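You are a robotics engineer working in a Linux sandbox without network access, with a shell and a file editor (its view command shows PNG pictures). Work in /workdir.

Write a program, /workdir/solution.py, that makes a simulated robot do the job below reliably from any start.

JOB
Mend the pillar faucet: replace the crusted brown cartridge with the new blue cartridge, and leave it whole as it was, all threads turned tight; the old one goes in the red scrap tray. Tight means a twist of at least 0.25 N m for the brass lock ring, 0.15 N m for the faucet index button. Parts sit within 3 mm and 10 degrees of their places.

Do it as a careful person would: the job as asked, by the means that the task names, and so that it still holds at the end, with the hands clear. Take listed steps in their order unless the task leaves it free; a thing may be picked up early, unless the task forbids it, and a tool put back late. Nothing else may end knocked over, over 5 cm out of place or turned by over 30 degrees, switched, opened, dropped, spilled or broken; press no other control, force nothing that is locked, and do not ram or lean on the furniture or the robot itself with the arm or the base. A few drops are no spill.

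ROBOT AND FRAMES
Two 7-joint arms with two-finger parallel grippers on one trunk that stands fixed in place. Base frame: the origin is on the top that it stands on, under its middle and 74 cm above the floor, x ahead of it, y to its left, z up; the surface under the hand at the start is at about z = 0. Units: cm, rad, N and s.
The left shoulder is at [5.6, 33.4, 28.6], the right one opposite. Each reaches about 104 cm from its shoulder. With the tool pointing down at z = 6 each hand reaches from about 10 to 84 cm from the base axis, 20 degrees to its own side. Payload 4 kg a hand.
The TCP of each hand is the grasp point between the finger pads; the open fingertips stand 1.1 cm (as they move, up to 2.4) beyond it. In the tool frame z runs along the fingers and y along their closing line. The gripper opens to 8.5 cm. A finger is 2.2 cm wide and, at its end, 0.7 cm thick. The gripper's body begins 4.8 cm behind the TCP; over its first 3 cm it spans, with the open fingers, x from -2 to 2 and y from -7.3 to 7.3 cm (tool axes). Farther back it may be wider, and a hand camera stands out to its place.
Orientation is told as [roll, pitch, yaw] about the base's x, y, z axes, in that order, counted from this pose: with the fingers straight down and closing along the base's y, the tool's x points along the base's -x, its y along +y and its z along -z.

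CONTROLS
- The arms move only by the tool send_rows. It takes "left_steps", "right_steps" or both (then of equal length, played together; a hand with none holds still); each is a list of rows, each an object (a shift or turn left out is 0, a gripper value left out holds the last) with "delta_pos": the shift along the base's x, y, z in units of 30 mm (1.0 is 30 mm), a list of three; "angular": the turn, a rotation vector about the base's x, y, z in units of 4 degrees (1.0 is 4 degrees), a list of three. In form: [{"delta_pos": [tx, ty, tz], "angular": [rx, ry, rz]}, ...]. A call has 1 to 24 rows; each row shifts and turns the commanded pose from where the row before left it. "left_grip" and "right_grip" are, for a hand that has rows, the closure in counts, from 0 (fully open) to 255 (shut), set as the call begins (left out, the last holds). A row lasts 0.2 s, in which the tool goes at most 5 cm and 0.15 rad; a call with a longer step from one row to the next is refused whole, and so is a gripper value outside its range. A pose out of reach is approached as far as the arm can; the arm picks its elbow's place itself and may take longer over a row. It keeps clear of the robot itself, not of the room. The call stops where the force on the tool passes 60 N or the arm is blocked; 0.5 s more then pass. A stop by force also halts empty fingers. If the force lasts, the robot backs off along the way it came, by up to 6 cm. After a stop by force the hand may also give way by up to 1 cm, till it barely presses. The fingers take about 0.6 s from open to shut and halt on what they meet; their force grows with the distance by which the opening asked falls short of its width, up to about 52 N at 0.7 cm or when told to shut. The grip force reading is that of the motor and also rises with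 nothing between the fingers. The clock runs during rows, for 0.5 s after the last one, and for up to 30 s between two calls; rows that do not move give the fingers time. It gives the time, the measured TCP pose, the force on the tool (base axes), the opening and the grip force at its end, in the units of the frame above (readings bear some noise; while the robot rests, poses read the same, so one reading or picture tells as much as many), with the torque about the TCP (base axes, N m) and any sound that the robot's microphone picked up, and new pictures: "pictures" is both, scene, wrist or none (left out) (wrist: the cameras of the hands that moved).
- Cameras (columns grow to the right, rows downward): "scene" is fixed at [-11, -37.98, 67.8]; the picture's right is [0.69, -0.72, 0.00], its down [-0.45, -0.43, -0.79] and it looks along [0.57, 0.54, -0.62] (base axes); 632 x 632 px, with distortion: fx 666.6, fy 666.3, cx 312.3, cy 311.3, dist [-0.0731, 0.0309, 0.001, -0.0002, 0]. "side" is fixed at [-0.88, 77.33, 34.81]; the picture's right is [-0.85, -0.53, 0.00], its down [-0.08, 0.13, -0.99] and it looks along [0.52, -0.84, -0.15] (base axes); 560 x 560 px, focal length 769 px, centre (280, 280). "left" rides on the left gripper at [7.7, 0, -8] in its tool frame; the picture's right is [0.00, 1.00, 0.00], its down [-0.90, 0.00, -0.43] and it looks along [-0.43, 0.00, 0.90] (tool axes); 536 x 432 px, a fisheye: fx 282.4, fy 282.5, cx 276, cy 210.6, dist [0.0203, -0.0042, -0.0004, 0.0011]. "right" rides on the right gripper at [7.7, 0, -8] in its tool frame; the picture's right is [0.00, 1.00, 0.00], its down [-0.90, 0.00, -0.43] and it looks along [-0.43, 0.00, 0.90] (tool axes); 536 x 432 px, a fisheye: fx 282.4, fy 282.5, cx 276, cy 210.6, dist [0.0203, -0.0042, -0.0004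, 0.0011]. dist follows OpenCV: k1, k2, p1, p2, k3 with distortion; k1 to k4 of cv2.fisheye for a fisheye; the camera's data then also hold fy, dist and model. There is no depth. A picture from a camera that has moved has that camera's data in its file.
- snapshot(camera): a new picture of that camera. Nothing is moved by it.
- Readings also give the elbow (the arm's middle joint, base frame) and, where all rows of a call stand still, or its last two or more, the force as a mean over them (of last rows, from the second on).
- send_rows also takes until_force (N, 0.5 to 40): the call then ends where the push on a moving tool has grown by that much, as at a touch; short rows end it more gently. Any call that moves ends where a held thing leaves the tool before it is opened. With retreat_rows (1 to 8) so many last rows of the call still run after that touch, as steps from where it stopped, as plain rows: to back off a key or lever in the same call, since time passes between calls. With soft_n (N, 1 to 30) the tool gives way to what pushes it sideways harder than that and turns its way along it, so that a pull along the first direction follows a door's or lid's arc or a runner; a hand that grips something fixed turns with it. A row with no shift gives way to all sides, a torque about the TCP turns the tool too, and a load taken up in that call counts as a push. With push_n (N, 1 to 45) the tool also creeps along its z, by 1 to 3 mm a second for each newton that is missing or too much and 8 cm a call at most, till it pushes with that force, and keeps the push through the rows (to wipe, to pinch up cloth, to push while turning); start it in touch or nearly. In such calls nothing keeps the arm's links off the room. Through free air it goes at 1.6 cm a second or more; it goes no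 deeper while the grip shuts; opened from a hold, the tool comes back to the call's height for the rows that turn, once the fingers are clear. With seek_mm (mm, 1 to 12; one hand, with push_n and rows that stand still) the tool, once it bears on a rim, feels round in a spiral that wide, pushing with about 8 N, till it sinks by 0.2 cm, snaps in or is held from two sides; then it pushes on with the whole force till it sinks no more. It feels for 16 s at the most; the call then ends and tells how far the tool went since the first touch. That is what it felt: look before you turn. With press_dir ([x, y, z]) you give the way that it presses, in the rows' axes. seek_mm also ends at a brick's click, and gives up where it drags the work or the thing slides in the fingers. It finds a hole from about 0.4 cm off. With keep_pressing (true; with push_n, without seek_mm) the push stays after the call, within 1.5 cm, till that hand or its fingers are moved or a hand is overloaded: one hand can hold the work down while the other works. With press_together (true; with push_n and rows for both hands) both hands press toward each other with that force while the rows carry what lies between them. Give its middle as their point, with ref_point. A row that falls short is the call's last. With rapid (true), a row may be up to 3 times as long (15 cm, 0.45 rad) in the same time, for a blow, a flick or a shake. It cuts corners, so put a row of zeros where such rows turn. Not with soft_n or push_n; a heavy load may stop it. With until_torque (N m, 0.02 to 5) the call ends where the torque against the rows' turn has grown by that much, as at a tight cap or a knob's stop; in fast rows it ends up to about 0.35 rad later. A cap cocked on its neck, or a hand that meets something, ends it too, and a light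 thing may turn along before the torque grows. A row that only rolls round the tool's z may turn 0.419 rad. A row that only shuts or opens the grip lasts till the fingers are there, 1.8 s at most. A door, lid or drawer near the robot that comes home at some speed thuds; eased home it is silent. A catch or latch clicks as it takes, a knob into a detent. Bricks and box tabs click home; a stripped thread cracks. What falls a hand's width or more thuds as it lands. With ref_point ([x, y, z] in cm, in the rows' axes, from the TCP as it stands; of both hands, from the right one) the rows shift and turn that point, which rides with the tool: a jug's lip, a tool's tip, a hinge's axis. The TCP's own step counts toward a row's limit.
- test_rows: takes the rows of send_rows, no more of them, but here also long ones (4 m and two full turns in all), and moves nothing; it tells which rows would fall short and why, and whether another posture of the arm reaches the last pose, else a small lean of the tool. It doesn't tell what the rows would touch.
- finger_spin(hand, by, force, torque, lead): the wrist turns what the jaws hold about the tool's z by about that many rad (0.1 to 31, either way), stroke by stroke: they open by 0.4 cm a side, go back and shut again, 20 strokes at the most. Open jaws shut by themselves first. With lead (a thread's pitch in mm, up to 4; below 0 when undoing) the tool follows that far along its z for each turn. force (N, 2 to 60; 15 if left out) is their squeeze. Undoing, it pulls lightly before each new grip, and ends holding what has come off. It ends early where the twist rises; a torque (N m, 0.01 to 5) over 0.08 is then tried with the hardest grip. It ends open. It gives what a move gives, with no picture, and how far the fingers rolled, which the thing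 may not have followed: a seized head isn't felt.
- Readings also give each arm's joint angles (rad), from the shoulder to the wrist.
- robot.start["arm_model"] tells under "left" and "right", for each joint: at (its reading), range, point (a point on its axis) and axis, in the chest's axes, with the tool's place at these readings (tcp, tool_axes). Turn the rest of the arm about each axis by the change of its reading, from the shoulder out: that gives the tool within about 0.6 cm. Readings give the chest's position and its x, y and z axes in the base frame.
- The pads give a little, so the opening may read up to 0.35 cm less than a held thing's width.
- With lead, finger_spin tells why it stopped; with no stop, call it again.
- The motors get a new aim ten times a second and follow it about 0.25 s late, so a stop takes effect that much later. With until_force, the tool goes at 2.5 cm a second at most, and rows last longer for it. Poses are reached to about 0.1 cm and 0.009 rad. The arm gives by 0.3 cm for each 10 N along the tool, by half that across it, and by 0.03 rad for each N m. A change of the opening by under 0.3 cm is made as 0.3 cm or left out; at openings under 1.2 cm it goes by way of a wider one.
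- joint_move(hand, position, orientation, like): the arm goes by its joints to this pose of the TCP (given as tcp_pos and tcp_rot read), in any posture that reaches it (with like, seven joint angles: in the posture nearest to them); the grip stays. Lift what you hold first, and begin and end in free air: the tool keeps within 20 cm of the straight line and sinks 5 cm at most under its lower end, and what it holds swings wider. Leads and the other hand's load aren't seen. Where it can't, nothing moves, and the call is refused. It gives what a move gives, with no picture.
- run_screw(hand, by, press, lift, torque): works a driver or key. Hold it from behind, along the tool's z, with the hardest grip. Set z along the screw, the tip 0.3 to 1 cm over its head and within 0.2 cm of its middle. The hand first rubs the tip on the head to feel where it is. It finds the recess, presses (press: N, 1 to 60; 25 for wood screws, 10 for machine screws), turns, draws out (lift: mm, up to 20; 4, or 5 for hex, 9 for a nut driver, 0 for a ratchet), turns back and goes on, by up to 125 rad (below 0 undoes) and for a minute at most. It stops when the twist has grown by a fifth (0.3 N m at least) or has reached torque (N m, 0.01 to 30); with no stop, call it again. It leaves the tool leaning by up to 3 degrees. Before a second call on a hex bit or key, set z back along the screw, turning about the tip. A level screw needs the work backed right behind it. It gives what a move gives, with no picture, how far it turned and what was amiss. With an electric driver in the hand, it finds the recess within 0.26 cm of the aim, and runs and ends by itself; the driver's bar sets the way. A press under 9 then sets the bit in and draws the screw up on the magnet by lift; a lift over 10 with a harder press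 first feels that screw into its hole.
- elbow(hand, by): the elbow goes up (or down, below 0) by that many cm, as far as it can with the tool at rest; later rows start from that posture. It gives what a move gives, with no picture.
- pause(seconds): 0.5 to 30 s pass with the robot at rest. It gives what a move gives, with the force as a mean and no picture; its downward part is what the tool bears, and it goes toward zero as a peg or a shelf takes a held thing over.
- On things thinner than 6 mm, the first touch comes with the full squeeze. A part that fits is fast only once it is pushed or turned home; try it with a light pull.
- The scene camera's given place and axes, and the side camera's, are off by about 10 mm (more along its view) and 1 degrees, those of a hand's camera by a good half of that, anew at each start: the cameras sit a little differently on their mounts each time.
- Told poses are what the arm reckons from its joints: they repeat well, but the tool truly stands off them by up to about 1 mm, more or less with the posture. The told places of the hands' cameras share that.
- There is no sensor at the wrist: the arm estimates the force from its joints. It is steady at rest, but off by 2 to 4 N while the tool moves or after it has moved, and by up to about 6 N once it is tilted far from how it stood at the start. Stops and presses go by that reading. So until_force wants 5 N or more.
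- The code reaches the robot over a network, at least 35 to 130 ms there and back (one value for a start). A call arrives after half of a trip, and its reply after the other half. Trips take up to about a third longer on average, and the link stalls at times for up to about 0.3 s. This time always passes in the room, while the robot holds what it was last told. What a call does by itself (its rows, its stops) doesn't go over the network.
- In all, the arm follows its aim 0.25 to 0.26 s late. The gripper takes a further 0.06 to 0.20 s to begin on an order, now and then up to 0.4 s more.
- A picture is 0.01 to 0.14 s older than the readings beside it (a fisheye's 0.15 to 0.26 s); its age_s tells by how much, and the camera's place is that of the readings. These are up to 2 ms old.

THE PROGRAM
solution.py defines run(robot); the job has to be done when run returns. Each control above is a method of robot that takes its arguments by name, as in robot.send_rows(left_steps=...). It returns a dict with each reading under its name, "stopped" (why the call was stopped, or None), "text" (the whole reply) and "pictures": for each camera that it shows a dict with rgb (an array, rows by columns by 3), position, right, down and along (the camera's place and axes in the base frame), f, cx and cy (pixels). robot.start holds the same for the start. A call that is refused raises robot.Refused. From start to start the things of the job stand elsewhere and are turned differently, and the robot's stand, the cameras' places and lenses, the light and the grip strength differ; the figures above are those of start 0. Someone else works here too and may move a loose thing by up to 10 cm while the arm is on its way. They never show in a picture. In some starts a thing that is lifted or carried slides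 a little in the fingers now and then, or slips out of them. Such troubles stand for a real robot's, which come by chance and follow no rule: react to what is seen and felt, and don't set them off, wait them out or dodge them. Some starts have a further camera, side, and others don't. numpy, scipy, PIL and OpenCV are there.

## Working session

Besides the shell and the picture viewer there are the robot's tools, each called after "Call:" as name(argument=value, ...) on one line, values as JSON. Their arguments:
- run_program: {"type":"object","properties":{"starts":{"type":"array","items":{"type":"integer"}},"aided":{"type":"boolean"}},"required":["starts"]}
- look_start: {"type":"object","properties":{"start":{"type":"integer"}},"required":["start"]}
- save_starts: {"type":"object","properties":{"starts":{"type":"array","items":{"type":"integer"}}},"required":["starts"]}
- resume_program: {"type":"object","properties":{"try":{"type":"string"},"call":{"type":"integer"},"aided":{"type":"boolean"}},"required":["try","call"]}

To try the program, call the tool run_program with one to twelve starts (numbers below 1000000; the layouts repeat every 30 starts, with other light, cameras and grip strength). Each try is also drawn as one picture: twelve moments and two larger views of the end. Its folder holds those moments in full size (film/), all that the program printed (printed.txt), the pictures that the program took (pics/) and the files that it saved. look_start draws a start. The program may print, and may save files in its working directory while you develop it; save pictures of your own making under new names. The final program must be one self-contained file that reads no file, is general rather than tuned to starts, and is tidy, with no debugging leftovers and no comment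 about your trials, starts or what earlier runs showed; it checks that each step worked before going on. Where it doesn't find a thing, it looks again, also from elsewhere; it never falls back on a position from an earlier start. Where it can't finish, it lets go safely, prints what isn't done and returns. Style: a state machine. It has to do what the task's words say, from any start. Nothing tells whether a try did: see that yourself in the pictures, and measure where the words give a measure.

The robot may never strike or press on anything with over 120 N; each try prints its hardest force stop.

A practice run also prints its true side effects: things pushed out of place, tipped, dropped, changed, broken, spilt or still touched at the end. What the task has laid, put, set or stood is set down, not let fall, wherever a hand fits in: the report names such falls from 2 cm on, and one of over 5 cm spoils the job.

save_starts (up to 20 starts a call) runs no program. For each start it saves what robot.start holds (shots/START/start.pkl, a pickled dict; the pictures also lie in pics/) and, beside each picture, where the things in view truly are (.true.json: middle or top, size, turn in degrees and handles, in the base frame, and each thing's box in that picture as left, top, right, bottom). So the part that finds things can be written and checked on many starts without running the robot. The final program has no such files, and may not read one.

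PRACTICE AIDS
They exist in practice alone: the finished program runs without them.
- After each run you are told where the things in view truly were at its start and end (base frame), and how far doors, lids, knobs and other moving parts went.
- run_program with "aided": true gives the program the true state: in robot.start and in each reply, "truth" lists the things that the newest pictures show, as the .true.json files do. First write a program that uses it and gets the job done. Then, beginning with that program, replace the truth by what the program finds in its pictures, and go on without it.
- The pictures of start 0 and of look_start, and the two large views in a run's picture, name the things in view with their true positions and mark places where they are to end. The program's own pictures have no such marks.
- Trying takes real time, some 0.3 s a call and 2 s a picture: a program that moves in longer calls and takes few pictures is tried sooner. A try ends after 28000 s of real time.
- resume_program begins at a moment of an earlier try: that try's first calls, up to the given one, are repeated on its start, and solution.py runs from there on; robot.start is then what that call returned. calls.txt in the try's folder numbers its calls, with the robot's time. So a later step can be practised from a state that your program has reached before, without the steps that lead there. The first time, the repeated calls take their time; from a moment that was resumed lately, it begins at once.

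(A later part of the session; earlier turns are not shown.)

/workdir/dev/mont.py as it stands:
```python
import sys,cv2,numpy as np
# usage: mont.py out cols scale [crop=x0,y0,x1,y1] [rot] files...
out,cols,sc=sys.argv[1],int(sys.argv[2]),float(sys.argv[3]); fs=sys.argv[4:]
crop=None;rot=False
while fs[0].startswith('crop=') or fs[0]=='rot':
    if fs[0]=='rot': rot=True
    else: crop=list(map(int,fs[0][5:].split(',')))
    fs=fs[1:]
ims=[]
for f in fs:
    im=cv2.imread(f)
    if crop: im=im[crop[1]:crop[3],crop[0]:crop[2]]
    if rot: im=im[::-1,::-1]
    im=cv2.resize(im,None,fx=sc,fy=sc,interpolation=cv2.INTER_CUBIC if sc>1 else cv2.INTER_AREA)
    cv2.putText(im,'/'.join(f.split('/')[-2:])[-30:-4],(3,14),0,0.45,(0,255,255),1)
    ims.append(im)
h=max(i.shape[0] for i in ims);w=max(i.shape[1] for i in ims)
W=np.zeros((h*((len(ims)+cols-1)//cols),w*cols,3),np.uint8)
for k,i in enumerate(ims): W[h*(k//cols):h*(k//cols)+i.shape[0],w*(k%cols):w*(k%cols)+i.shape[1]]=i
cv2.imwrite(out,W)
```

Call:
run_program(starts=[1,3,7,8,11,13,14,19,20,21], aided=true)

```text
start 1: the program crashed; ended at 23 s after 17 calls; force stops 0; side effects: none; picture: runs/019_start1/film.png
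truly, at the start (base frame, cm): pillar faucet on its stone block middle [27.2, 10.9, 5.4], turned -92.0 degrees; new blue cartridge middle [22.6, 31.0, 4.8], turned 138.0 degrees; cross handle middle [27.2, 8.9, 12.8], turned -92.0 degrees; faucet bell shroud middle [27.2, 8.9, 10.3], turned -92.0 degrees; faucet index button middle [27.2, 8.9, 14.4], turned -92.0 degrees; crusted brown cartridge middle [27.2, 8.9, 10.7], turned -92.0 degrees; red scrap tray top [29.5, -5.1, 1.2], turned -87.0 degrees; red scrap tray middle [29.5, -5.1, 2.0], turned -87.0 degrees; faucet leaflet middle [61.5, 2.4, 13.3], turned -89.0 degrees; left sliding door middle [80.0, 17.0, 29.5], slid to 51.9 (shut 0.0, open 51.9); grey work board middle [32.0, 12.1, 0.4], turned -87.0 degrees
truly, at the end (base frame, cm): pillar faucet on its stone block middle [27.2, 10.9, 5.4], turned -92.0 degrees; new blue cartridge middle [22.6, 31.0, 4.8], turned 138.0 degrees; cross handle middle [27.2, 8.9, 12.8], turned -92.0 degrees; faucet bell shroud middle [27.2, 8.9, 10.3], turned -92.0 degrees; faucet index button middle [27.2, 8.9, 14.4], turned -92.0 degrees; crusted brown cartridge middle [27.2, 8.9, 10.7], turned -92.0 degrees; red scrap tray top [29.5, -5.1, 1.2], turned -87.0 degrees; grey work board middle [32.0, 12.1, 0.4], turned -87.0 degrees; red scrap tray middle [29.5, -5.1, 2.0], turned -87.0 degrees
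truly, parts that move: left sliding door slides from 0 (shut) to 519 (open) mm: 519 at the start, 519 to 519 on the way, 519 at the end
Traceback (most recent call last):
  File "solution.py", line 152, in run
    LOG({k: (v['centre'], v['yaw']) for k, v in a.known.items()})
                          ~^^^^^^^
KeyError: 'yaw'

start 3: the program crashed; ended at 22 s after 17 calls; force stops 0; side effects: none; picture: runs/019_start3/film.png
truly, at the start (base frame, cm): pillar faucet on its stone block middle [32.9, 11.3, 5.4], turned -115.0 degrees; new blue cartridge middle [23.4, 26.8, 4.8], turned 47.0 degrees; cross handle middle [32.0, 9.5, 12.8], turned -115.0 degrees; faucet bell shroud middle [32.0, 9.5, 10.3], turned -115.0 degrees; faucet index button middle [32.0, 9.5, 14.4], turned -115.0 degrees; red scrap tray top [26.5, -4.9, 1.2], turned -95.0 degrees; faucet leaflet middle [61.2, 15.4, 13.3], turned -88.0 degrees; grey work board middle [31.5, 11.8, 0.4], turned -95.0 degrees; red scrap tray middle [26.5, -4.9, 2.0], turned -95.0 degrees; left sliding door middle [80.0, 17.0, 29.5], slid to 51.9 (shut 0.0, open 51.9)
truly, at the end (base frame, cm): pillar faucet on its stone block middle [32.9, 11.3, 5.4], turned -115.0 degrees; new blue cartridge middle [23.4, 26.8, 4.8], turned 47.0 degrees; cross handle middle [32.0, 9.5, 12.8], turned -115.0 degrees; faucet bell shroud middle [32.0, 9.5, 10.3], turned -115.0 degrees; faucet index button middle [32.0, 9.5, 14.4], turned -115.0 degrees; red scrap tray top [26.5, -4.9, 1.2], turned -95.0 degrees; grey work board middle [31.5, 11.8, 0.4], turned -95.0 degrees; red scrap tray middle [26.5, -4.9, 2.0], turned -95.0 degrees; faucet leaflet middle [61.2, 15.4, 13.3], turned -88.0 degrees
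truly, parts that move: left sliding door slides from 0 (shut) to 519 (open) mm: 519 at the start, 519 to 519 on the way, 519 at the end
Traceback (most recent call last):
  File "solution.py", line 152, in run
    LOG({k: (v['centre'], v['yaw']) for k, v in a.known.items()})
                          ~^^^^^^^
KeyError: 'yaw'

start 7: the program crashed; ended at 23 s after 17 calls; force stops 0; side effects: none; picture: runs/019_start7/film.png
truly, at the start (base frame, cm): pillar faucet on its stone block middle [29.0, 7.3, 5.4], turned -86.0 degrees; new blue cartridge middle [19.3, 5.5, 4.8], turned 176.0 degrees; cross handle middle [29.2, 5.3, 12.8], turned -86.0 degrees; faucet bell shroud middle [29.2, 5.3, 10.3], turned -86.0 degrees; faucet index button middle [29.2, 5.3, 14.4], turned -86.0 degrees; red scrap tray top [26.2, -12.3, 1.2], turned -88.0 degrees; faucet leaflet middle [56.3, 16.5, 13.3], turned -90.0 degrees; left sliding door middle [75.0, 17.0, 29.5], slid to 51.9 (shut 0.0, open 51.9); red scrap tray middle [26.2, -12.3, 2.0], turned -88.0 degrees; grey work board middle [29.0, 4.8, 0.4], turned -88.0 degrees
truly, at the end (base frame, cm): pillar faucet on its stone block middle [29.0, 7.3, 5.4], turned -86.0 degrees; new blue cartridge middle [19.3, 5.5, 4.8], turned 176.0 degrees; cross handle middle [29.2, 5.3, 12.8], turned -86.0 degrees; faucet bell shroud middle [29.2, 5.3, 10.3], turned -86.0 degrees; faucet index button middle [29.2, 5.3, 14.4], turned -86.0 degrees; red scrap tray top [26.2, -12.3, 1.2], turned -88.0 degrees; grey work board middle [29.0, 4.8, 0.4], turned -88.0 degrees; red scrap tray middle [26.2, -12.3, 2.0], turned -88.0 degrees; faucet leaflet middle [56.3, 16.5, 13.3], turned -90.0 degrees
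truly, parts that move: left sliding door slides from 0 (shut) to 519 (open) mm: 519 at the start, 519 to 519 on the way, 519 at the end
Traceback (most recent call last):
  File "solution.py", line 152, in run
    LOG({k: (v['centre'], v['yaw']) for k, v in a.known.items()})
                          ~^^^^^^^
KeyError: 'yaw'

start 8: the program crashed; ended at 20 s after 17 calls; force stops 0; side effects: none; picture: runs/019_start8/film.png
truly, at the start (base frame, cm): pillar faucet on its stone block middle [31.2, 15.7, 5.4], turned -111.0 degrees; new blue cartridge middle [16.3, 22.9, 4.8], turned -153.0 degrees; cross handle middle [30.4, 13.8, 12.8], turned -111.0 degrees; faucet bell shroud middle [30.4, 13.8, 10.3], turned -111.0 degrees; faucet index button middle [30.4, 13.8, 14.4], turned -111.0 degrees; red scrap tray top [25.4, -2.2, 1.2], turned -89.0 degrees; faucet leaflet middle [54.5, 12.2, 13.3], turned -88.0 degrees; red scrap tray middle [25.4, -2.2, 2.0], turned -89.0 degrees; left sliding door middle [75.0, 17.0, 29.5], slid to 51.9 (shut 0.0, open 51.9); grey work board middle [28.7, 14.9, 0.4], turned -89.0 degrees
truly, at the end (base frame, cm): pillar faucet on its stone block middle [31.2, 15.7, 5.4], turned -111.0 degrees; new blue cartridge middle [16.3, 22.9, 4.8], turned -153.0 degrees; cross handle middle [30.4, 13.8, 12.8], turned -111.0 degrees; faucet bell shroud middle [30.4, 13.8, 10.3], turned -111.0 degrees; faucet index button middle [30.4, 13.8, 14.4], turned -111.0 degrees; red scrap tray top [25.4, -2.2, 1.2], turned -89.0 degrees; grey work board middle [28.7, 14.9, 0.4], turned -89.0 degrees; red scrap tray middle [25.4, -2.2, 2.0], turned -89.0 degrees; faucet leaflet middle [54.5, 12.2, 13.3], turned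 -88.0 degrees
truly, parts that move: left sliding door slides from 0 (shut) to 519 (open) mm: 519 at the start, 519 to 519 on the way, 519 at the end
Traceback (most recent call last):
  File "solution.py", line 152, in run
    LOG({k: (v['centre'], v['yaw']) for k, v in a.known.items()})
                          ~^^^^^^^
KeyError: 'yaw'

start 11: the program crashed; ended at 19 s after 17 calls; force stops 0; side effects: none; picture: runs/019_start11/film.png
truly, at the start (base frame, cm): pillar faucet on its stone block middle [31.1, 13.2, 5.4], turned -94.0 degrees; new blue cartridge middle [23.6, 37.1, 4.8], turned -125.0 degrees; cross handle middle [30.9, 11.2, 12.8], turned -94.0 degrees; faucet bell shroud middle [30.9, 11.2, 10.3], turned -94.0 degrees; faucet index button middle [30.9, 11.2, 14.4], turned -94.0 degrees; red scrap tray top [23.9, -3.4, 1.2], turned -94.0 degrees; faucet leaflet middle [56.0, 12.2, 13.3], turned -88.0 degrees; red scrap tray middle [23.9, -3.4, 2.0], turned -94.0 degrees; grey work board middle [28.5, 13.3, 0.4], turned -94.0 degrees; left sliding door middle [75.0, 17.0, 29.5], slid to 51.9 (shut 0.0, open 51.9)
truly, at the end (base frame, cm): pillar faucet on its stone block middle [31.1, 13.2, 5.4], turned -94.0 degrees; new blue cartridge middle [23.6, 37.1, 4.8], turned -125.0 degrees; cross handle middle [30.9, 11.2, 12.8], turned -94.0 degrees; faucet bell shroud middle [30.9, 11.2, 10.3], turned -94.0 degrees; faucet index button middle [30.9, 11.2, 14.4], turned -94.0 degrees; red scrap tray top [23.9, -3.4, 1.2], turned -94.0 degrees; grey work board middle [28.5, 13.3, 0.4], turned -94.0 degrees; faucet leaflet middle [56.0, 12.2, 13.3], turned -88.0 degrees; red scrap tray middle [23.9, -3.4, 2.0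], turned -94.0 degrees
truly, parts that move: left sliding door slides from 0 (shut) to 519 (open) mm: 519 at the start, 519 to 519 on the way, 519 at the end
Traceback (most recent call last):
  File "solution.py", line 152, in run
    LOG({k: (v['centre'], v['yaw']) for k, v in a.known.items()})
                          ~^^^^^^^
KeyError: 'yaw'

start 13: the program crashed; ended at 27 s after 17 calls; force stops 0; side effects: none; picture: runs/019_start13/film.png
truly, at the start (base frame, cm): pillar faucet on its stone block middle [18.9, -0.7, 5.4], turned -83.0 degrees; new blue cartridge middle [16.7, 12.0, 4.8], turned 38.0 degrees; cross handle middle [19.1, -2.7, 12.8], turned -83.0 degrees; faucet bell shroud middle [19.1, -2.7, 10.3], turned -83.0 degrees; faucet index button middle [19.1, -2.7, 14.4], turned -83.0 degrees; red scrap tray top [21.0, -17.7, 1.2], turned -87.0 degrees; faucet leaflet middle [51.1, -9.2, 13.3], turned -91.0 degrees; left sliding door middle [70.0, 2.0, 29.5], slid to 51.9 (shut 0.0, open 51.9); grey work board middle [23.7, -0.6, 0.4], turned -87.0 degrees; red scrap tray middle [21.0, -17.7, 2.0], turned -87.0 degrees
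truly, at the end (base frame, cm): pillar faucet on its stone block middle [18.9, -0.7, 5.4], turned -83.0 degrees; new blue cartridge middle [16.7, 12.0, 4.8], turned 38.0 degrees; cross handle middle [19.1, -2.7, 12.8], turned -83.0 degrees; faucet bell shroud middle [19.1, -2.7, 10.3], turned -83.0 degrees; faucet index button middle [19.1, -2.7, 14.4], turned -83.0 degrees; red scrap tray top [21.0, -17.7, 1.2], turned -87.0 degrees; grey work board middle [23.7, -0.6, 0.4], turned -87.0 degrees; red scrap tray middle [21.0, -17.7, 2.0], turned -87.0 degrees; faucet leaflet middle [51.1, -9.2, 13.3], turned -91.0 degrees
truly, parts that move: left sliding door slides from 0 (shut) to 519 (open) mm: 519 at the start, 519 to 519 on the way, 519 at the end
Traceback (most recent call last):
  File "solution.py", line 152, in run
    LOG({k: (v['centre'], v['yaw']) for k, v in a.known.items()})
                          ~^^^^^^^
KeyError: 'yaw'

start 14: the program crashed; ended at 36 s after 17 calls; force stops 0; side effects: none; picture: runs/019_start14/film.png
truly, at the start (base frame, cm): pillar faucet on its stone block middle [34.6, -6.9, 5.4], turned -90.0 degrees; new blue cartridge middle [25.8, 15.4, 4.8], turned 132.0 degrees; cross handle middle [34.6, -8.9, 12.8], turned -90.0 degrees; faucet bell shroud middle [34.6, -8.9, 10.3], turned -90.0 degrees; faucet index button middle [34.6, -8.9, 14.4], turned -90.0 degrees; red scrap tray top [28.5, -22.1, 1.2], turned -94.0 degrees; faucet leaflet middle [61.9, -7.8, 13.3], turned -91.0 degrees; left sliding door middle [80.0, 2.0, 29.5], slid to 51.9 (shut 0.0, open 51.9); grey work board middle [33.0, -5.4, 0.4], turned -94.0 degrees; red scrap tray middle [28.5, -22.1, 2.0], turned -94.0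 degrees
truly, at the end (base frame, cm): pillar faucet on its stone block middle [34.6, -6.9, 5.4], turned -90.0 degrees; new blue cartridge middle [25.8, 15.4, 4.8], turned 132.0 degrees; cross handle middle [34.6, -8.9, 12.8], turned -90.0 degrees; faucet bell shroud middle [34.6, -8.9, 10.3], turned -90.0 degrees; faucet index button middle [34.6, -8.9, 14.4], turned -90.0 degrees; red scrap tray top [28.5, -22.1, 1.2], turned -94.0 degrees; grey work board middle [33.0, -5.4, 0.4], turned -94.0 degrees; red scrap tray middle [28.5, -22.1, 2.0], turned -94.0 degrees; faucet leaflet middle [61.9, -7.8, 13.3], turned -91.0 degrees
truly, parts that move: left sliding door slides from 0 (shut) to 519 (open) mm: 519 at the start, 519 to 519 on the way, 519 at the end
Traceback (most recent call last):
  File "solution.py", line 152, in run
    LOG({k: (v['centre'], v['yaw']) for k, v in a.known.items()})
                          ~^^^^^^^
KeyError: 'yaw'

start 19: the program crashed; ended at 25 s after 17 calls; force stops 0; side effects: none; picture: runs/019_start19/film.png
truly, at the start (base frame, cm): pillar faucet on its stone block middle [23.2, 8.8, 5.4], turned -89.0 degrees; new blue cartridge middle [31.2, 30.3, 4.8], turned 24.0 degrees; cross handle middle [23.2, 6.8, 12.8], turned -89.0 degrees; faucet bell shroud middle [23.2, 6.8, 10.3], turned -89.0 degrees; faucet index button middle [23.2, 6.8, 14.4], turned -89.0 degrees; red scrap tray top [23.5, -8.4, 1.2], turned -94.0 degrees; red scrap tray middle [23.5, -8.4, 2.0], turned -94.0 degrees; faucet leaflet middle [55.9, 6.9, 13.3], turned -91.0 degrees; grey work board middle [28.1, 8.3, 0.4], turned -94.0 degrees; left sliding door middle [75.0, 12.0, 29.5], slid to 51.9 (shut 0.0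, open 51.9)
truly, at the end (base frame, cm): pillar faucet on its stone block middle [23.2, 8.8, 5.4], turned -89.0 degrees; new blue cartridge middle [31.2, 30.3, 4.8], turned 24.0 degrees; cross handle middle [23.2, 6.8, 12.8], turned -89.0 degrees; faucet bell shroud middle [23.2, 6.8, 10.3], turned -89.0 degrees; faucet index button middle [23.2, 6.8, 14.4], turned -89.0 degrees; red scrap tray top [23.5, -8.4, 1.2], turned -94.0 degrees; grey work board middle [28.1, 8.3, 0.4], turned -94.0 degrees; faucet leaflet middle [55.9, 6.9, 13.3], turned -91.0 degrees; red scrap tray middle [23.5, -8.4, 2.0], turned -94.0 degrees
truly, parts that move: left sliding door slides from 0 (shut) to 519 (open) mm: 519 at the start, 519 to 519 on the way, 519 at the end
Traceback (most recent call last):
  File "solution.py", line 152, in run
    LOG({k: (v['centre'], v['yaw']) for k, v in a.known.items()})
                          ~^^^^^^^
KeyError: 'yaw'

start 20: the program crashed; ended at 22 s after 17 calls; force stops 0; side effects: none; picture: runs/019_start20/film.png
truly, at the start (base frame, cm): pillar faucet on its stone block middle [28.1, 9.8, 5.4], turned -68.0 degrees; new blue cartridge middle [16.3, 10.2, 4.8], turned -96.0 degrees; cross handle middle [28.8, 7.9, 12.8], turned -68.0 degrees; faucet bell shroud middle [28.8, 7.9, 10.3], turned -68.0 degrees; faucet index button middle [28.8, 7.9, 14.4], turned -68.0 degrees; red scrap tray top [25.1, -7.8, 1.2], turned -86.0 degrees; faucet leaflet middle [55.0, 20.7, 13.3], turned -91.0 degrees; left sliding door middle [75.0, 22.0, 29.5], slid to 51.9 (shut 0.0, open 51.9); red scrap tray middle [25.1, -7.8, 2.0], turned -86.0 degrees; grey work board middle [27.3, 9.4, 0.4], turned -86.0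 degrees
truly, at the end (base frame, cm): pillar faucet on its stone block middle [28.1, 9.8, 5.4], turned -68.0 degrees; new blue cartridge middle [16.3, 10.2, 4.8], turned -96.0 degrees; cross handle middle [28.8, 7.9, 12.8], turned -68.0 degrees; faucet bell shroud middle [28.8, 7.9, 10.3], turned -68.0 degrees; faucet index button middle [28.8, 7.9, 14.4], turned -68.0 degrees; red scrap tray top [25.1, -7.8, 1.2], turned -86.0 degrees; grey work board middle [27.3, 9.4, 0.4], turned -86.0 degrees; red scrap tray middle [25.1, -7.8, 2.0], turned -86.0 degrees; faucet leaflet middle [55.0, 20.7, 13.3], turned -91.0 degrees
truly, parts that move: left sliding door slides from 0 (shut) to 519 (open) mm: 519 at the start, 519 to 519 on the way, 519 at the end
Traceback (most recent call last):
  File "solution.py", line 152, in run
    LOG({k: (v['centre'], v['yaw']) for k, v in a.known.items()})
                          ~^^^^^^^
KeyError: 'yaw'

start 21: the program crashed; ended at 22 s after 17 calls; force stops 0; side effects: none; picture: runs/019_start21/film.png
truly, at the start (base frame, cm): pillar faucet on its stone block middle [27.5, 9.0, 5.4], turned -110.0 degrees; new blue cartridge middle [15.7, 19.7, 4.8], turned 165.0 degrees; cross handle middle [26.8, 7.2, 12.8], turned -110.0 degrees; faucet bell shroud middle [26.8, 7.2, 10.3], turned -110.0 degrees; faucet index button middle [26.8, 7.2, 14.4], turned -110.0 degrees; red scrap tray top [24.4, -7.2, 1.2], turned -90.0 degrees; left sliding door middle [75.0, 12.0, 29.5], slid to 51.9 (shut 0.0, open 51.9); faucet leaflet middle [55.6, 2.3, 13.3], turned -94.0 degrees; red scrap tray middle [24.4, -7.2, 2.0], turned -90.0 degrees; grey work board middle [28.0, 9.8, 0.4], turned -90.0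 degrees
truly, at the end (base frame, cm): pillar faucet on its stone block middle [27.5, 9.0, 5.4], turned -110.0 degrees; new blue cartridge middle [15.7, 19.7, 4.8], turned 165.0 degrees; cross handle middle [26.8, 7.2, 12.8], turned -110.0 degrees; faucet bell shroud middle [26.8, 7.2, 10.3], turned -110.0 degrees; faucet index button middle [26.8, 7.2, 14.4], turned -110.0 degrees; red scrap tray top [24.4, -7.2, 1.2], turned -90.0 degrees; grey work board middle [28.0, 9.8, 0.4], turned -90.0 degrees; red scrap tray middle [24.4, -7.2, 2.0], turned -90.0 degrees; faucet leaflet middle [55.6, 2.3, 13.3], turned -94.0 degrees
truly, parts that move: left sliding door slides from 0 (shut) to 519 (open) mm: 519 at the start, 519 to 519 on the way, 519 at the end
Traceback (most recent call last):
  File "solution.py", line 152, in run
    LOG({k: (v['centre'], v['yaw']) for k, v in a.known.items()})
                          ~^^^^^^^
KeyError: 'yaw'
```

```bash
cd /workdir; ls runs | tail -n 10; grep -h -A1 "|" runs/019*/my_log.txt | cut -c1-200 | head -30
```

```text
019_start1
019_start11
019_start13
019_start14
019_start19
019_start20
019_start21
019_start3
019_start7
019_start8
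     | right hand out of reach, approached as far as the arm can: row 7 (row 7: joint 4 at its end (1 is at the shoulder); short by 2.8 cm and 0.0 rad)
   snap n0 0.207 ['stopped', 'text', 'taken', 'truth', 'pictures'] [1.332, 1.227, 1.286, 0.037, -1.274, 1.902, -2.257] [16.38, 5.52, 42.19]
--
     | right hand out of reach, approached as far as the arm can: row 2 (row 2: joint 4 at its end (1 is at the shoulder); short by 2.7 cm and 0.0 rad)
   snap n1 0.211 ['stopped', 'text', 'taken', 'truth', 'pictures'] [1.333, 1.227, 1.286, 0.035, -1.276, 1.901, -2.258] [16.38, 5.52, 42.19]
--
     | right hand out of reach, approached as far as the arm can: row 2 (row 2: joint 4 at its end (1 is at the shoulder); short by 2.6 cm and 0.0 rad)
--
     | right hand out of reach, approached as far as the arm can: row 4 (row 4: the arm would meet the robot's body; short by 2.0 cm and 0.0 rad)
   snap n1 0.205 ['stopped', 'text', 'taken', 'truth', 'pictures'] [1.843, 1.14, 1.712, 1.414, -1.155, 1.765, 1.95] [-3.1, 4.42, 45.58]
--
     | right hand out of reach, approached as far as the arm can: row 14 (row 14: the arm would meet the other arm; short by 0.0 cm and 0.367 rad)
   snap n0 0.225 ['stopped', 'text', 'taken', 'truth', 'pictures'] [0.901, 0.998, -1.264, 1.154, 0.934, 1.559, 0.031] [28.51, -6.1, 51.91]
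--
     | right hand out of reach, approached as far as the arm can: row 3 (row 3: the arm would meet the other arm; short by 3.0 cm and 0.0 rad)
   snap n1 0.23 ['stopped', 'text', 'taken', 'truth', 'pictures'] [0.901, 1.0, -1.265, 1.15, 0.932, 1.56, 0.042] [28.51, -6.11, 51.82]
```

```bash
cd /workdir; for s in 1 3 7 8 11 13 14 19 20 21; do echo "== $s"; grep -E "snap|\||cart" runs/019_start$s/my_log.txt | sed -e "s/\['stopped', 'text', 'taken', 'truth', 'pictures'\]//" -e 's/right hand out of reach, approached as far as the arm can//' | grep -E "c0|c3|n0|n1|\||cart" | cut -c1-150; done
```

```text
== 1
   snap c0 0.197  [0.934, 0.482, -0.248, 1.567, 0.127, 1.108, 1.929] [18.01, -17.8, 65.9]
   snap c3 0.199  [1.868, 0.901, 1.527, 1.604, -0.901, 1.515, -1.26] [-2.7, -0.7, 54.19]
   snap n0 0.207  [1.154, 1.026, -0.642, 0.613, 0.539, 1.597, 1.637] [21.1, -0.5, 50.7]
cart yaw 138.0 tool -41.99999999999996
   snap n1 0.214  [1.283, 1.016, -0.093, 0.81, 0.082, 1.319, 1.058] [16.69, 1.09, 50.79]
== 3
   snap c0 0.232  [0.904, 0.538, -0.185, 1.466, 0.105, 1.148, 2.04] [19.69, -16.49, 64.81]
   snap c3 0.226  [1.737, 1.009, 1.602, 1.499, -1.009, 1.632, -1.168] [1.32, 2.69, 50.5]
   snap n0 0.224  [0.949, 1.019, -1.058, 0.878, 0.838, 1.578, 1.459] [27.41, -4.6, 51.1]
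cart yaw 47.0 tool -43.0
   snap n1 0.223  [1.086, 0.958, -0.48, 1.031, 0.41, 1.237, 0.874] [22.5, -3.0, 52.99]
== 7
   snap c0 0.191  [0.84, 0.436, -0.265, 1.646, 0.129, 1.075, 1.998] [18.21, -20.3, 66.8]
   snap c3 0.213  [1.792, 1.159, 1.887, 1.67, -1.112, 1.826, -0.963] [-1.21, 5.09, 44.89]
   snap n0 0.201  [0.429, 1.004, -1.682, 1.761, 1.0, 1.559, 0.916] [38.51, -19.51, 51.79]
cart yaw 176.0 tool -3.99999999999998
   snap n1 0.207  [0.459, 1.11, -1.534, 1.894, 1.148, 1.398, 0.764] [40.1, -17.5, 47.79]
== 8
   snap c0 0.241  [0.946, 0.611, -0.246, 1.344, 0.15, 1.206, 1.937] [20.51, -13.9, 63.1]
   snap c3 0.242  [1.744, 1.087, 1.653, 1.382, -1.105, 1.728, -1.26] [0.8, 4.2, 47.62]
     | : row 14 (row 14: the arm would meet the other arm; short by 0.0 cm and 0.367 rad)
   snap n0 0.225  [0.901, 0.998, -1.264, 1.154, 0.934, 1.559, 0.031] [28.51, -6.1, 51.91]
cart yaw -153.0 tool -62.99999999999997
     | : row 3 (row 3: the arm would meet the other arm; short by 3.0 cm and 0.0 rad)
   snap n1 0.23  [0.901, 1.0, -1.265, 1.15, 0.932, 1.56, 0.042] [28.51, -6.11, 51.82]
== 11
   snap c0 0.188  [0.902, 0.565, -0.253, 1.426, 0.145, 1.171, 1.967] [20.29, -15.79, 64.18]
   snap c3 0.197  [1.752, 0.984, 1.546, 1.464, -0.983, 1.607, -1.246] [0.69, 1.99, 51.32]
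     | : row 7 (row 7: joint 4 at its end (1 is at the shoulder); short by 2.8 cm and 0.0 rad)
   snap n0 0.207  [1.332, 1.227, 1.286, 0.037, -1.274, 1.902, -2.257] [16.38, 5.52, 42.19]
cart yaw -125.0 tool -34.999999999999986
     | : row 2 (row 2: joint 4 at its end (1 is at the shoulder); short by 2.7 cm and 0.0 rad)
   snap n1 0.211  [1.333, 1.227, 1.286, 0.035, -1.276, 1.901, -2.258] [16.38, 5.52, 42.19]
     | : row 2 (row 2: joint 4 at its end (1 is at the shoulder); short by 2.6 cm and 0.0 rad)
== 13
   snap c0 0.238  [0.892, 0.19, -0.307, 1.998, 0.063, 0.963, 1.908] [11.3, -27.31, 69.9]
   snap c3 0.221  [2.234, 0.759, 1.777, 2.037, -0.752, 1.367, -1.161] [-11.08, -9.0, 58.7]
   snap n0 0.236  [0.62, 0.948, -1.487, 1.573, 0.941, 1.494, 1.0] [34.2, -14.31, 53.6]
cart yaw 38.0 tool -52.0
   snap n1 0.219  [0.901, 0.688, -0.689, 1.71, 0.524, 0.935, 0.433] [22.9, -12.72, 61.3]
== 14
   snap c0 0.201  [0.527, 0.278, -0.215, 1.876, 0.068, 0.995, 2.368] [16.08, -27.8, 69.12]
   snap c3 0.213  [1.569, 1.155, 2.018, 1.909, -1.014, 1.808, -0.452] [7.52, 5.7, 45.08]
   snap n0 0.202  [1.847, 1.052, 1.611, 1.4, -1.063, 1.688, 2.74] [-2.91, 2.82, 48.92]
cart yaw 132.0 tool -47.99999999999999
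     | : row 4 (row 4: the arm would meet the robot's body; short by 2.0 cm and 0.0 rad)
   snap n1 0.205  [1.843, 1.14, 1.712, 1.414, -1.155, 1.765, 1.95] [-3.1, 4.42, 45.58]
== 19
   snap c0 0.177  [0.953, 0.41, -0.291, 1.689, 0.133, 1.061, 1.857] [16.08, -19.8, 67.2]
   snap c3 0.187  [1.986, 0.749, 1.429, 1.728, -0.761, 1.36, -1.374] [-4.69, -5.9, 59.0]
   snap n0 0.165  [1.114, 1.087, -0.426, 0.408, 0.374, 1.676, 1.862] [22.91, 0.09, 48.4]
cart yaw 24.0 tool -65.99999999999999
   snap n1 0.189  [1.286, 1.084, 0.333, 0.679, -0.295, 1.408, 0.911] [17.0, 2.61, 48.12]
== 20
   snap c0 0.224  [0.892, 0.48, -0.246, 1.574, 0.12, 1.101, 1.981] [18.63, -18.31, 66.0]
   snap c3 0.221  [1.808, 1.145, 1.836, 1.606, -1.119, 1.796, -1.049] [-1.8, 4.8, 45.41]
   snap n0 0.207  [0.583, 0.939, -1.522, 1.641, 0.946, 1.485, 0.962] [34.72, -15.49, 53.9]
cart yaw -96.0 tool -6.000000000000009
   snap n1 0.204  [0.609, 1.038, -1.382, 1.77, 1.068, 1.306, 0.777] [36.0, -13.32, 50.51]
== 21
   snap c0 0.158  [0.897, 0.445, -0.276, 1.632, 0.129, 1.079, 1.932] [17.7, -19.31, 66.6]
   snap c3 0.174  [1.885, 0.843, 1.494, 1.658, -0.845, 1.457, -1.264] [-2.8, -2.41, 56.09]
   snap n0 0.174  [0.833, 0.929, -1.25, 1.302, 0.871, 1.477, 1.143] [29.21, -9.01, 54.22]
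cart yaw 165.0 tool -15.000000000000009
   snap n1 0.164  [0.89, 0.939, -0.986, 1.433, 0.81, 1.201, 0.902] [27.8, -7.4, 53.8]
```

```bash
cd /workdir; for s in 1 7 14; do echo "== $s"; cat runs/019_start$s/my_log.txt | sed -e "s/\['stopped', 'text', 'taken', 'truth', 'pictures'\]//" | cut -c1-175 | head -12; done; python3 - <<'EOF'
import pickle, cv2, numpy as np
for s in (1,3,7,8,11,13,14,19,20,21):
    for n in ('o','c0','c1','c2','c3','n0','n1'):
        d = pickle.load(open(f'runs/019_start{s}/my_{n}.pkl','rb'))
        cv2.imwrite(f'runs/019_start{s}/my_{n}.png', d['rgb'][:,:,::-1])
EOF
python3 dev/mont.py v/a.png 4 0.72 runs/019_start{3,14,19}/my_{o,c0,c2,n1}.png
```

```text
== 1
[2.8] l n=7 d=[-12.1 23.93 6.52] w=0.00 g=None: p=[36.05 59.96 36.05] rot=[0.0 0.0 -0.002] F=[0.5 0.3 1.0] T=[0.01 0.1 0.04] w=8.51 gf=0.0 j7=-2.189
[4.7] r n=1 d=[0.0 0.0 0.0] w=0.00 g=None: p=[28.97 8.06 31.99] rot=[-0.002 0.0 0.0] F=[-2.1 0.1 1.6] T=[0.12 -0.34 -0.07] w=8.51 gf=0.1 j7=1.991
   snap o 0.213  [0.887, 0.407, -0.271, 1.319, 0.108, 1.431, 1.991] [16.89, -20.59, 67.31]
[6.5] r n=5 d=[-1.77 0.84 -10.99] w=0.00 g=None: p=[27.24 8.82 21.0] rot=[0.0 0.0 0.0] F=[-2.6 0.2 0.5] T=[0.06 -0.24 0.01] w=8.51 gf=0.1 j7=1.929
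   snap c0 0.197  [0.934, 0.482, -0.248, 1.567, 0.127, 1.108, 1.929] [18.01, -17.8, 65.9]
[8.5] r n=5 d=[0.0 0.0 0.0] w=-1.40 g=None: p=[27.2 8.83 21.02] rot=[0.002 0.0 -1.394] F=[-0.2 0.8 0.3] T=[-0.05 0.05 0.04] w=8.51 gf=0.0 j7=1.031
   snap c1 0.197  [1.618, 0.55, 0.812, 1.597, -0.422, 1.178, 1.031] [5.7, -10.61, 64.22]
[10.5] r n=5 d=[0.0 0.0 0.0] w=-1.40 g=None: p=[27.27 8.84 21.05] rot=[0.004 0.002 -2.796] F=[-1.2 -0.3 1.5] T=[0.02 -0.22 0.0] w=8.51 gf=0.0 j7=0.047
   snap c2 0.205  [1.869, 0.902, 1.531, 1.602, -0.901, 1.517, 0.047] [-2.71, -0.71, 54.09]
[13.0] r n=5 d=[0.0 0.0 0.0] w=-1.31 g=None: p=[27.24 8.85 21.03] rot=[0.0 0.002 2.178] F=[-0.1 1.1 -0.3] T=[-0.12 0.05 -0.14] w=8.51 gf=0.1 j7=-1.26
   snap c3 0.199  [1.868, 0.901, 1.527, 1.604, -0.901, 1.515, -1.26] [-2.7, -0.7, 54.19]
[18.9] r n=18 d=[-4.6 22.1 0.0] w=4.10 g=None: p=[22.63 30.93 21.03] rot=[0.004 -0.002 0.001] F=[-0.7 0.1 2.1] T=[0.18 -0.19 0.02] w=8.51 gf=0.0 j7=1.637
== 7
[3.7] l n=11 d=[-12.52 35.49 6.52] w=-0.00 g=None: p=[36.08 59.95 35.94] rot=[0.002 0.0 -0.002] F=[2.9 0.1 -1.7] T=[-0.17 0.33 0.04] w=8.53 gf=0.0 j7=3.058
[7.1] r n=1 d=[0.0 0.0 0.0] w=0.00 g=None: p=[29.06 8.0 31.96] rot=[-0.005 0.003 0.002] F=[-0.5 -0.5 0.3] T=[0.18 -0.02 -0.14] w=8.53 gf=0.1 j7=2.0
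   snap o 0.195  [0.892, 0.408, -0.257, 1.316, 0.101, 1.435, 2.0] [16.8, -20.39, 67.29]
[8.8] r n=5 d=[0.14 -2.7 -10.96] w=-0.00 g=None: p=[29.17 5.28 21.03] rot=[0.0 -0.004 0.0] F=[-0.7 0.9 1.7] T=[-0.18 -0.05 0.05] w=8.53 gf=0.0 j7=1.998
   snap c0 0.191  [0.84, 0.436, -0.265, 1.646, 0.129, 1.075, 1.998] [18.21, -20.3, 66.8]
[10.6] r n=5 d=[0.0 0.0 0.0] w=-1.40 g=None: p=[29.09 5.28 21.0] rot=[0.003 -0.003 -1.401] F=[0.0 -0.7 0.7] T=[0.13 0.25 -0.14] w=8.53 gf=0.1 j7=1.084
   snap c1 0.214  [1.567, 0.499, 0.806, 1.67, -0.386, 1.14, 1.084] [6.81, -12.4, 65.3]
[12.4] r n=5 d=[0.0 0.0 0.0] w=-1.40 g=None: p=[29.18 5.34 21.01] rot=[0.005 0.0 -2.792] F=[-1.2 0.6 3.0] T=[-0.08 0.05 -0.09] w=8.53 gf=0.1 j7=0.222
   snap c2 0.187  [1.836, 0.967, 1.662, 1.674, -0.955, 1.587, 0.222] [-1.99, 1.12, 51.99]
[14.5] r n=5 d=[0.0 0.0 0.0] w=-1.31 g=None: p=[29.15 5.33 21.04] rot=[0.008 -0.002 2.176] F=[-1.5 -0.8 2.2] T=[0.19 -0.15 -0.19] w=8.53 gf=0.0 j7=-0.963
   snap c3 0.213  [1.792, 1.159, 1.887, 1.67, -1.112, 1.826, -0.963] [-1.21, 5.09, 44.89]
[19.9] r n=15 d=[-9.9 0.2 -0.0] w=4.10 g=None: p=[19.26 5.51 21.07] rot=[0.007 -0.003 -0.005] F=[-1.3 -1.4 1.8] T=[0.28 -0.13 -0.1] w=8.53 gf=0.1 j7=0.916
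== 14
[4.8] l n=15 d=[-18.18 55.92 6.53] w=0.00 g=None: p=[36.07 59.94 36.12] rot=[0.0 0.0 -0.002] F=[0.1 1.5 1.1] T=[-0.22 0.01 -0.08] w=8.52 gf=0.1 j7=3.06
[18.5] r n=1 d=[0.0 0.0 0.0] w=0.00 g=None: p=[28.99 7.96 31.93] rot=[0.0 0.0 -0.002] F=[0.2 -0.7 1.2] T=[0.12 -0.24 -0.11] w=8.52 gf=0.1 j7=1.997
   snap o 0.209  [0.894, 0.403, -0.255, 1.325, 0.101, 1.428, 1.997] [16.69, -20.58, 67.41]
[20.5] r n=7 d=[5.61 -16.86 -10.93] w=0.00 g=None: p=[34.61 -8.87 21.09] rot=[0.0 0.0 -0.004] F=[0.8 1.3 1.1] T=[-0.16 -0.14 -0.06] w=8.52 gf=0.1 j7=2.368
   snap c0 0.201  [0.527, 0.278, -0.215, 1.876, 0.068, 0.995, 2.368] [16.08, -27.8, 69.12]
[22.4] r n=5 d=[0.0 0.0 0.0] w=-1.40 g=None: p=[34.61 -8.84 21.13] rot=[-0.002 0.004 -1.394] F=[1.0 0.5 1.2] T=[-0.23 -0.2 -0.23] w=8.52 gf=0.1 j7=1.36
   snap c1 0.207  [1.328, 0.325, 0.822, 1.901, -0.279, 1.033, 1.36] [10.0, -19.69, 68.31]
[24.1] r n=5 d=[0.0 0.0 0.0] w=-1.40 g=None: p=[34.65 -8.86 21.11] rot=[0.002 0.005 -2.791] F=[-0.4 1.2 0.6] T=[-0.18 -0.22 -0.04] w=8.52 gf=0.1 j7=0.654
   snap c2 0.197  [1.656, 0.892, 1.773, 1.913, -0.871, 1.503, 0.654] [4.42, 0.1, 54.52]
[26.2] r n=5 d=[0.0 0.0 0.0] w=-1.31 g=None: p=[34.61 -8.87 21.1] rot=[-0.002 0.004 2.185] F=[1.6 -1.4 1.5] T=[0.08 0.11 -0.03] w=8.52 gf=0.0 j7=-0.452
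   snap c3 0.213  [1.569, 1.155, 2.018, 1.909, -1.014, 1.808, -0.452] [7.52, 5.7, 45.08]
[33.2] r n=19 d=[-8.8 24.3 -0.0] w=4.10 g=None: p=[25.8 15.46 21.09] rot=[0.0 -0.002 0.004] F=[-0.1 -0.1 0.3] T=[-0.07 -0.21 0.02] w=8.52 gf=0.0 j7=2.74
```

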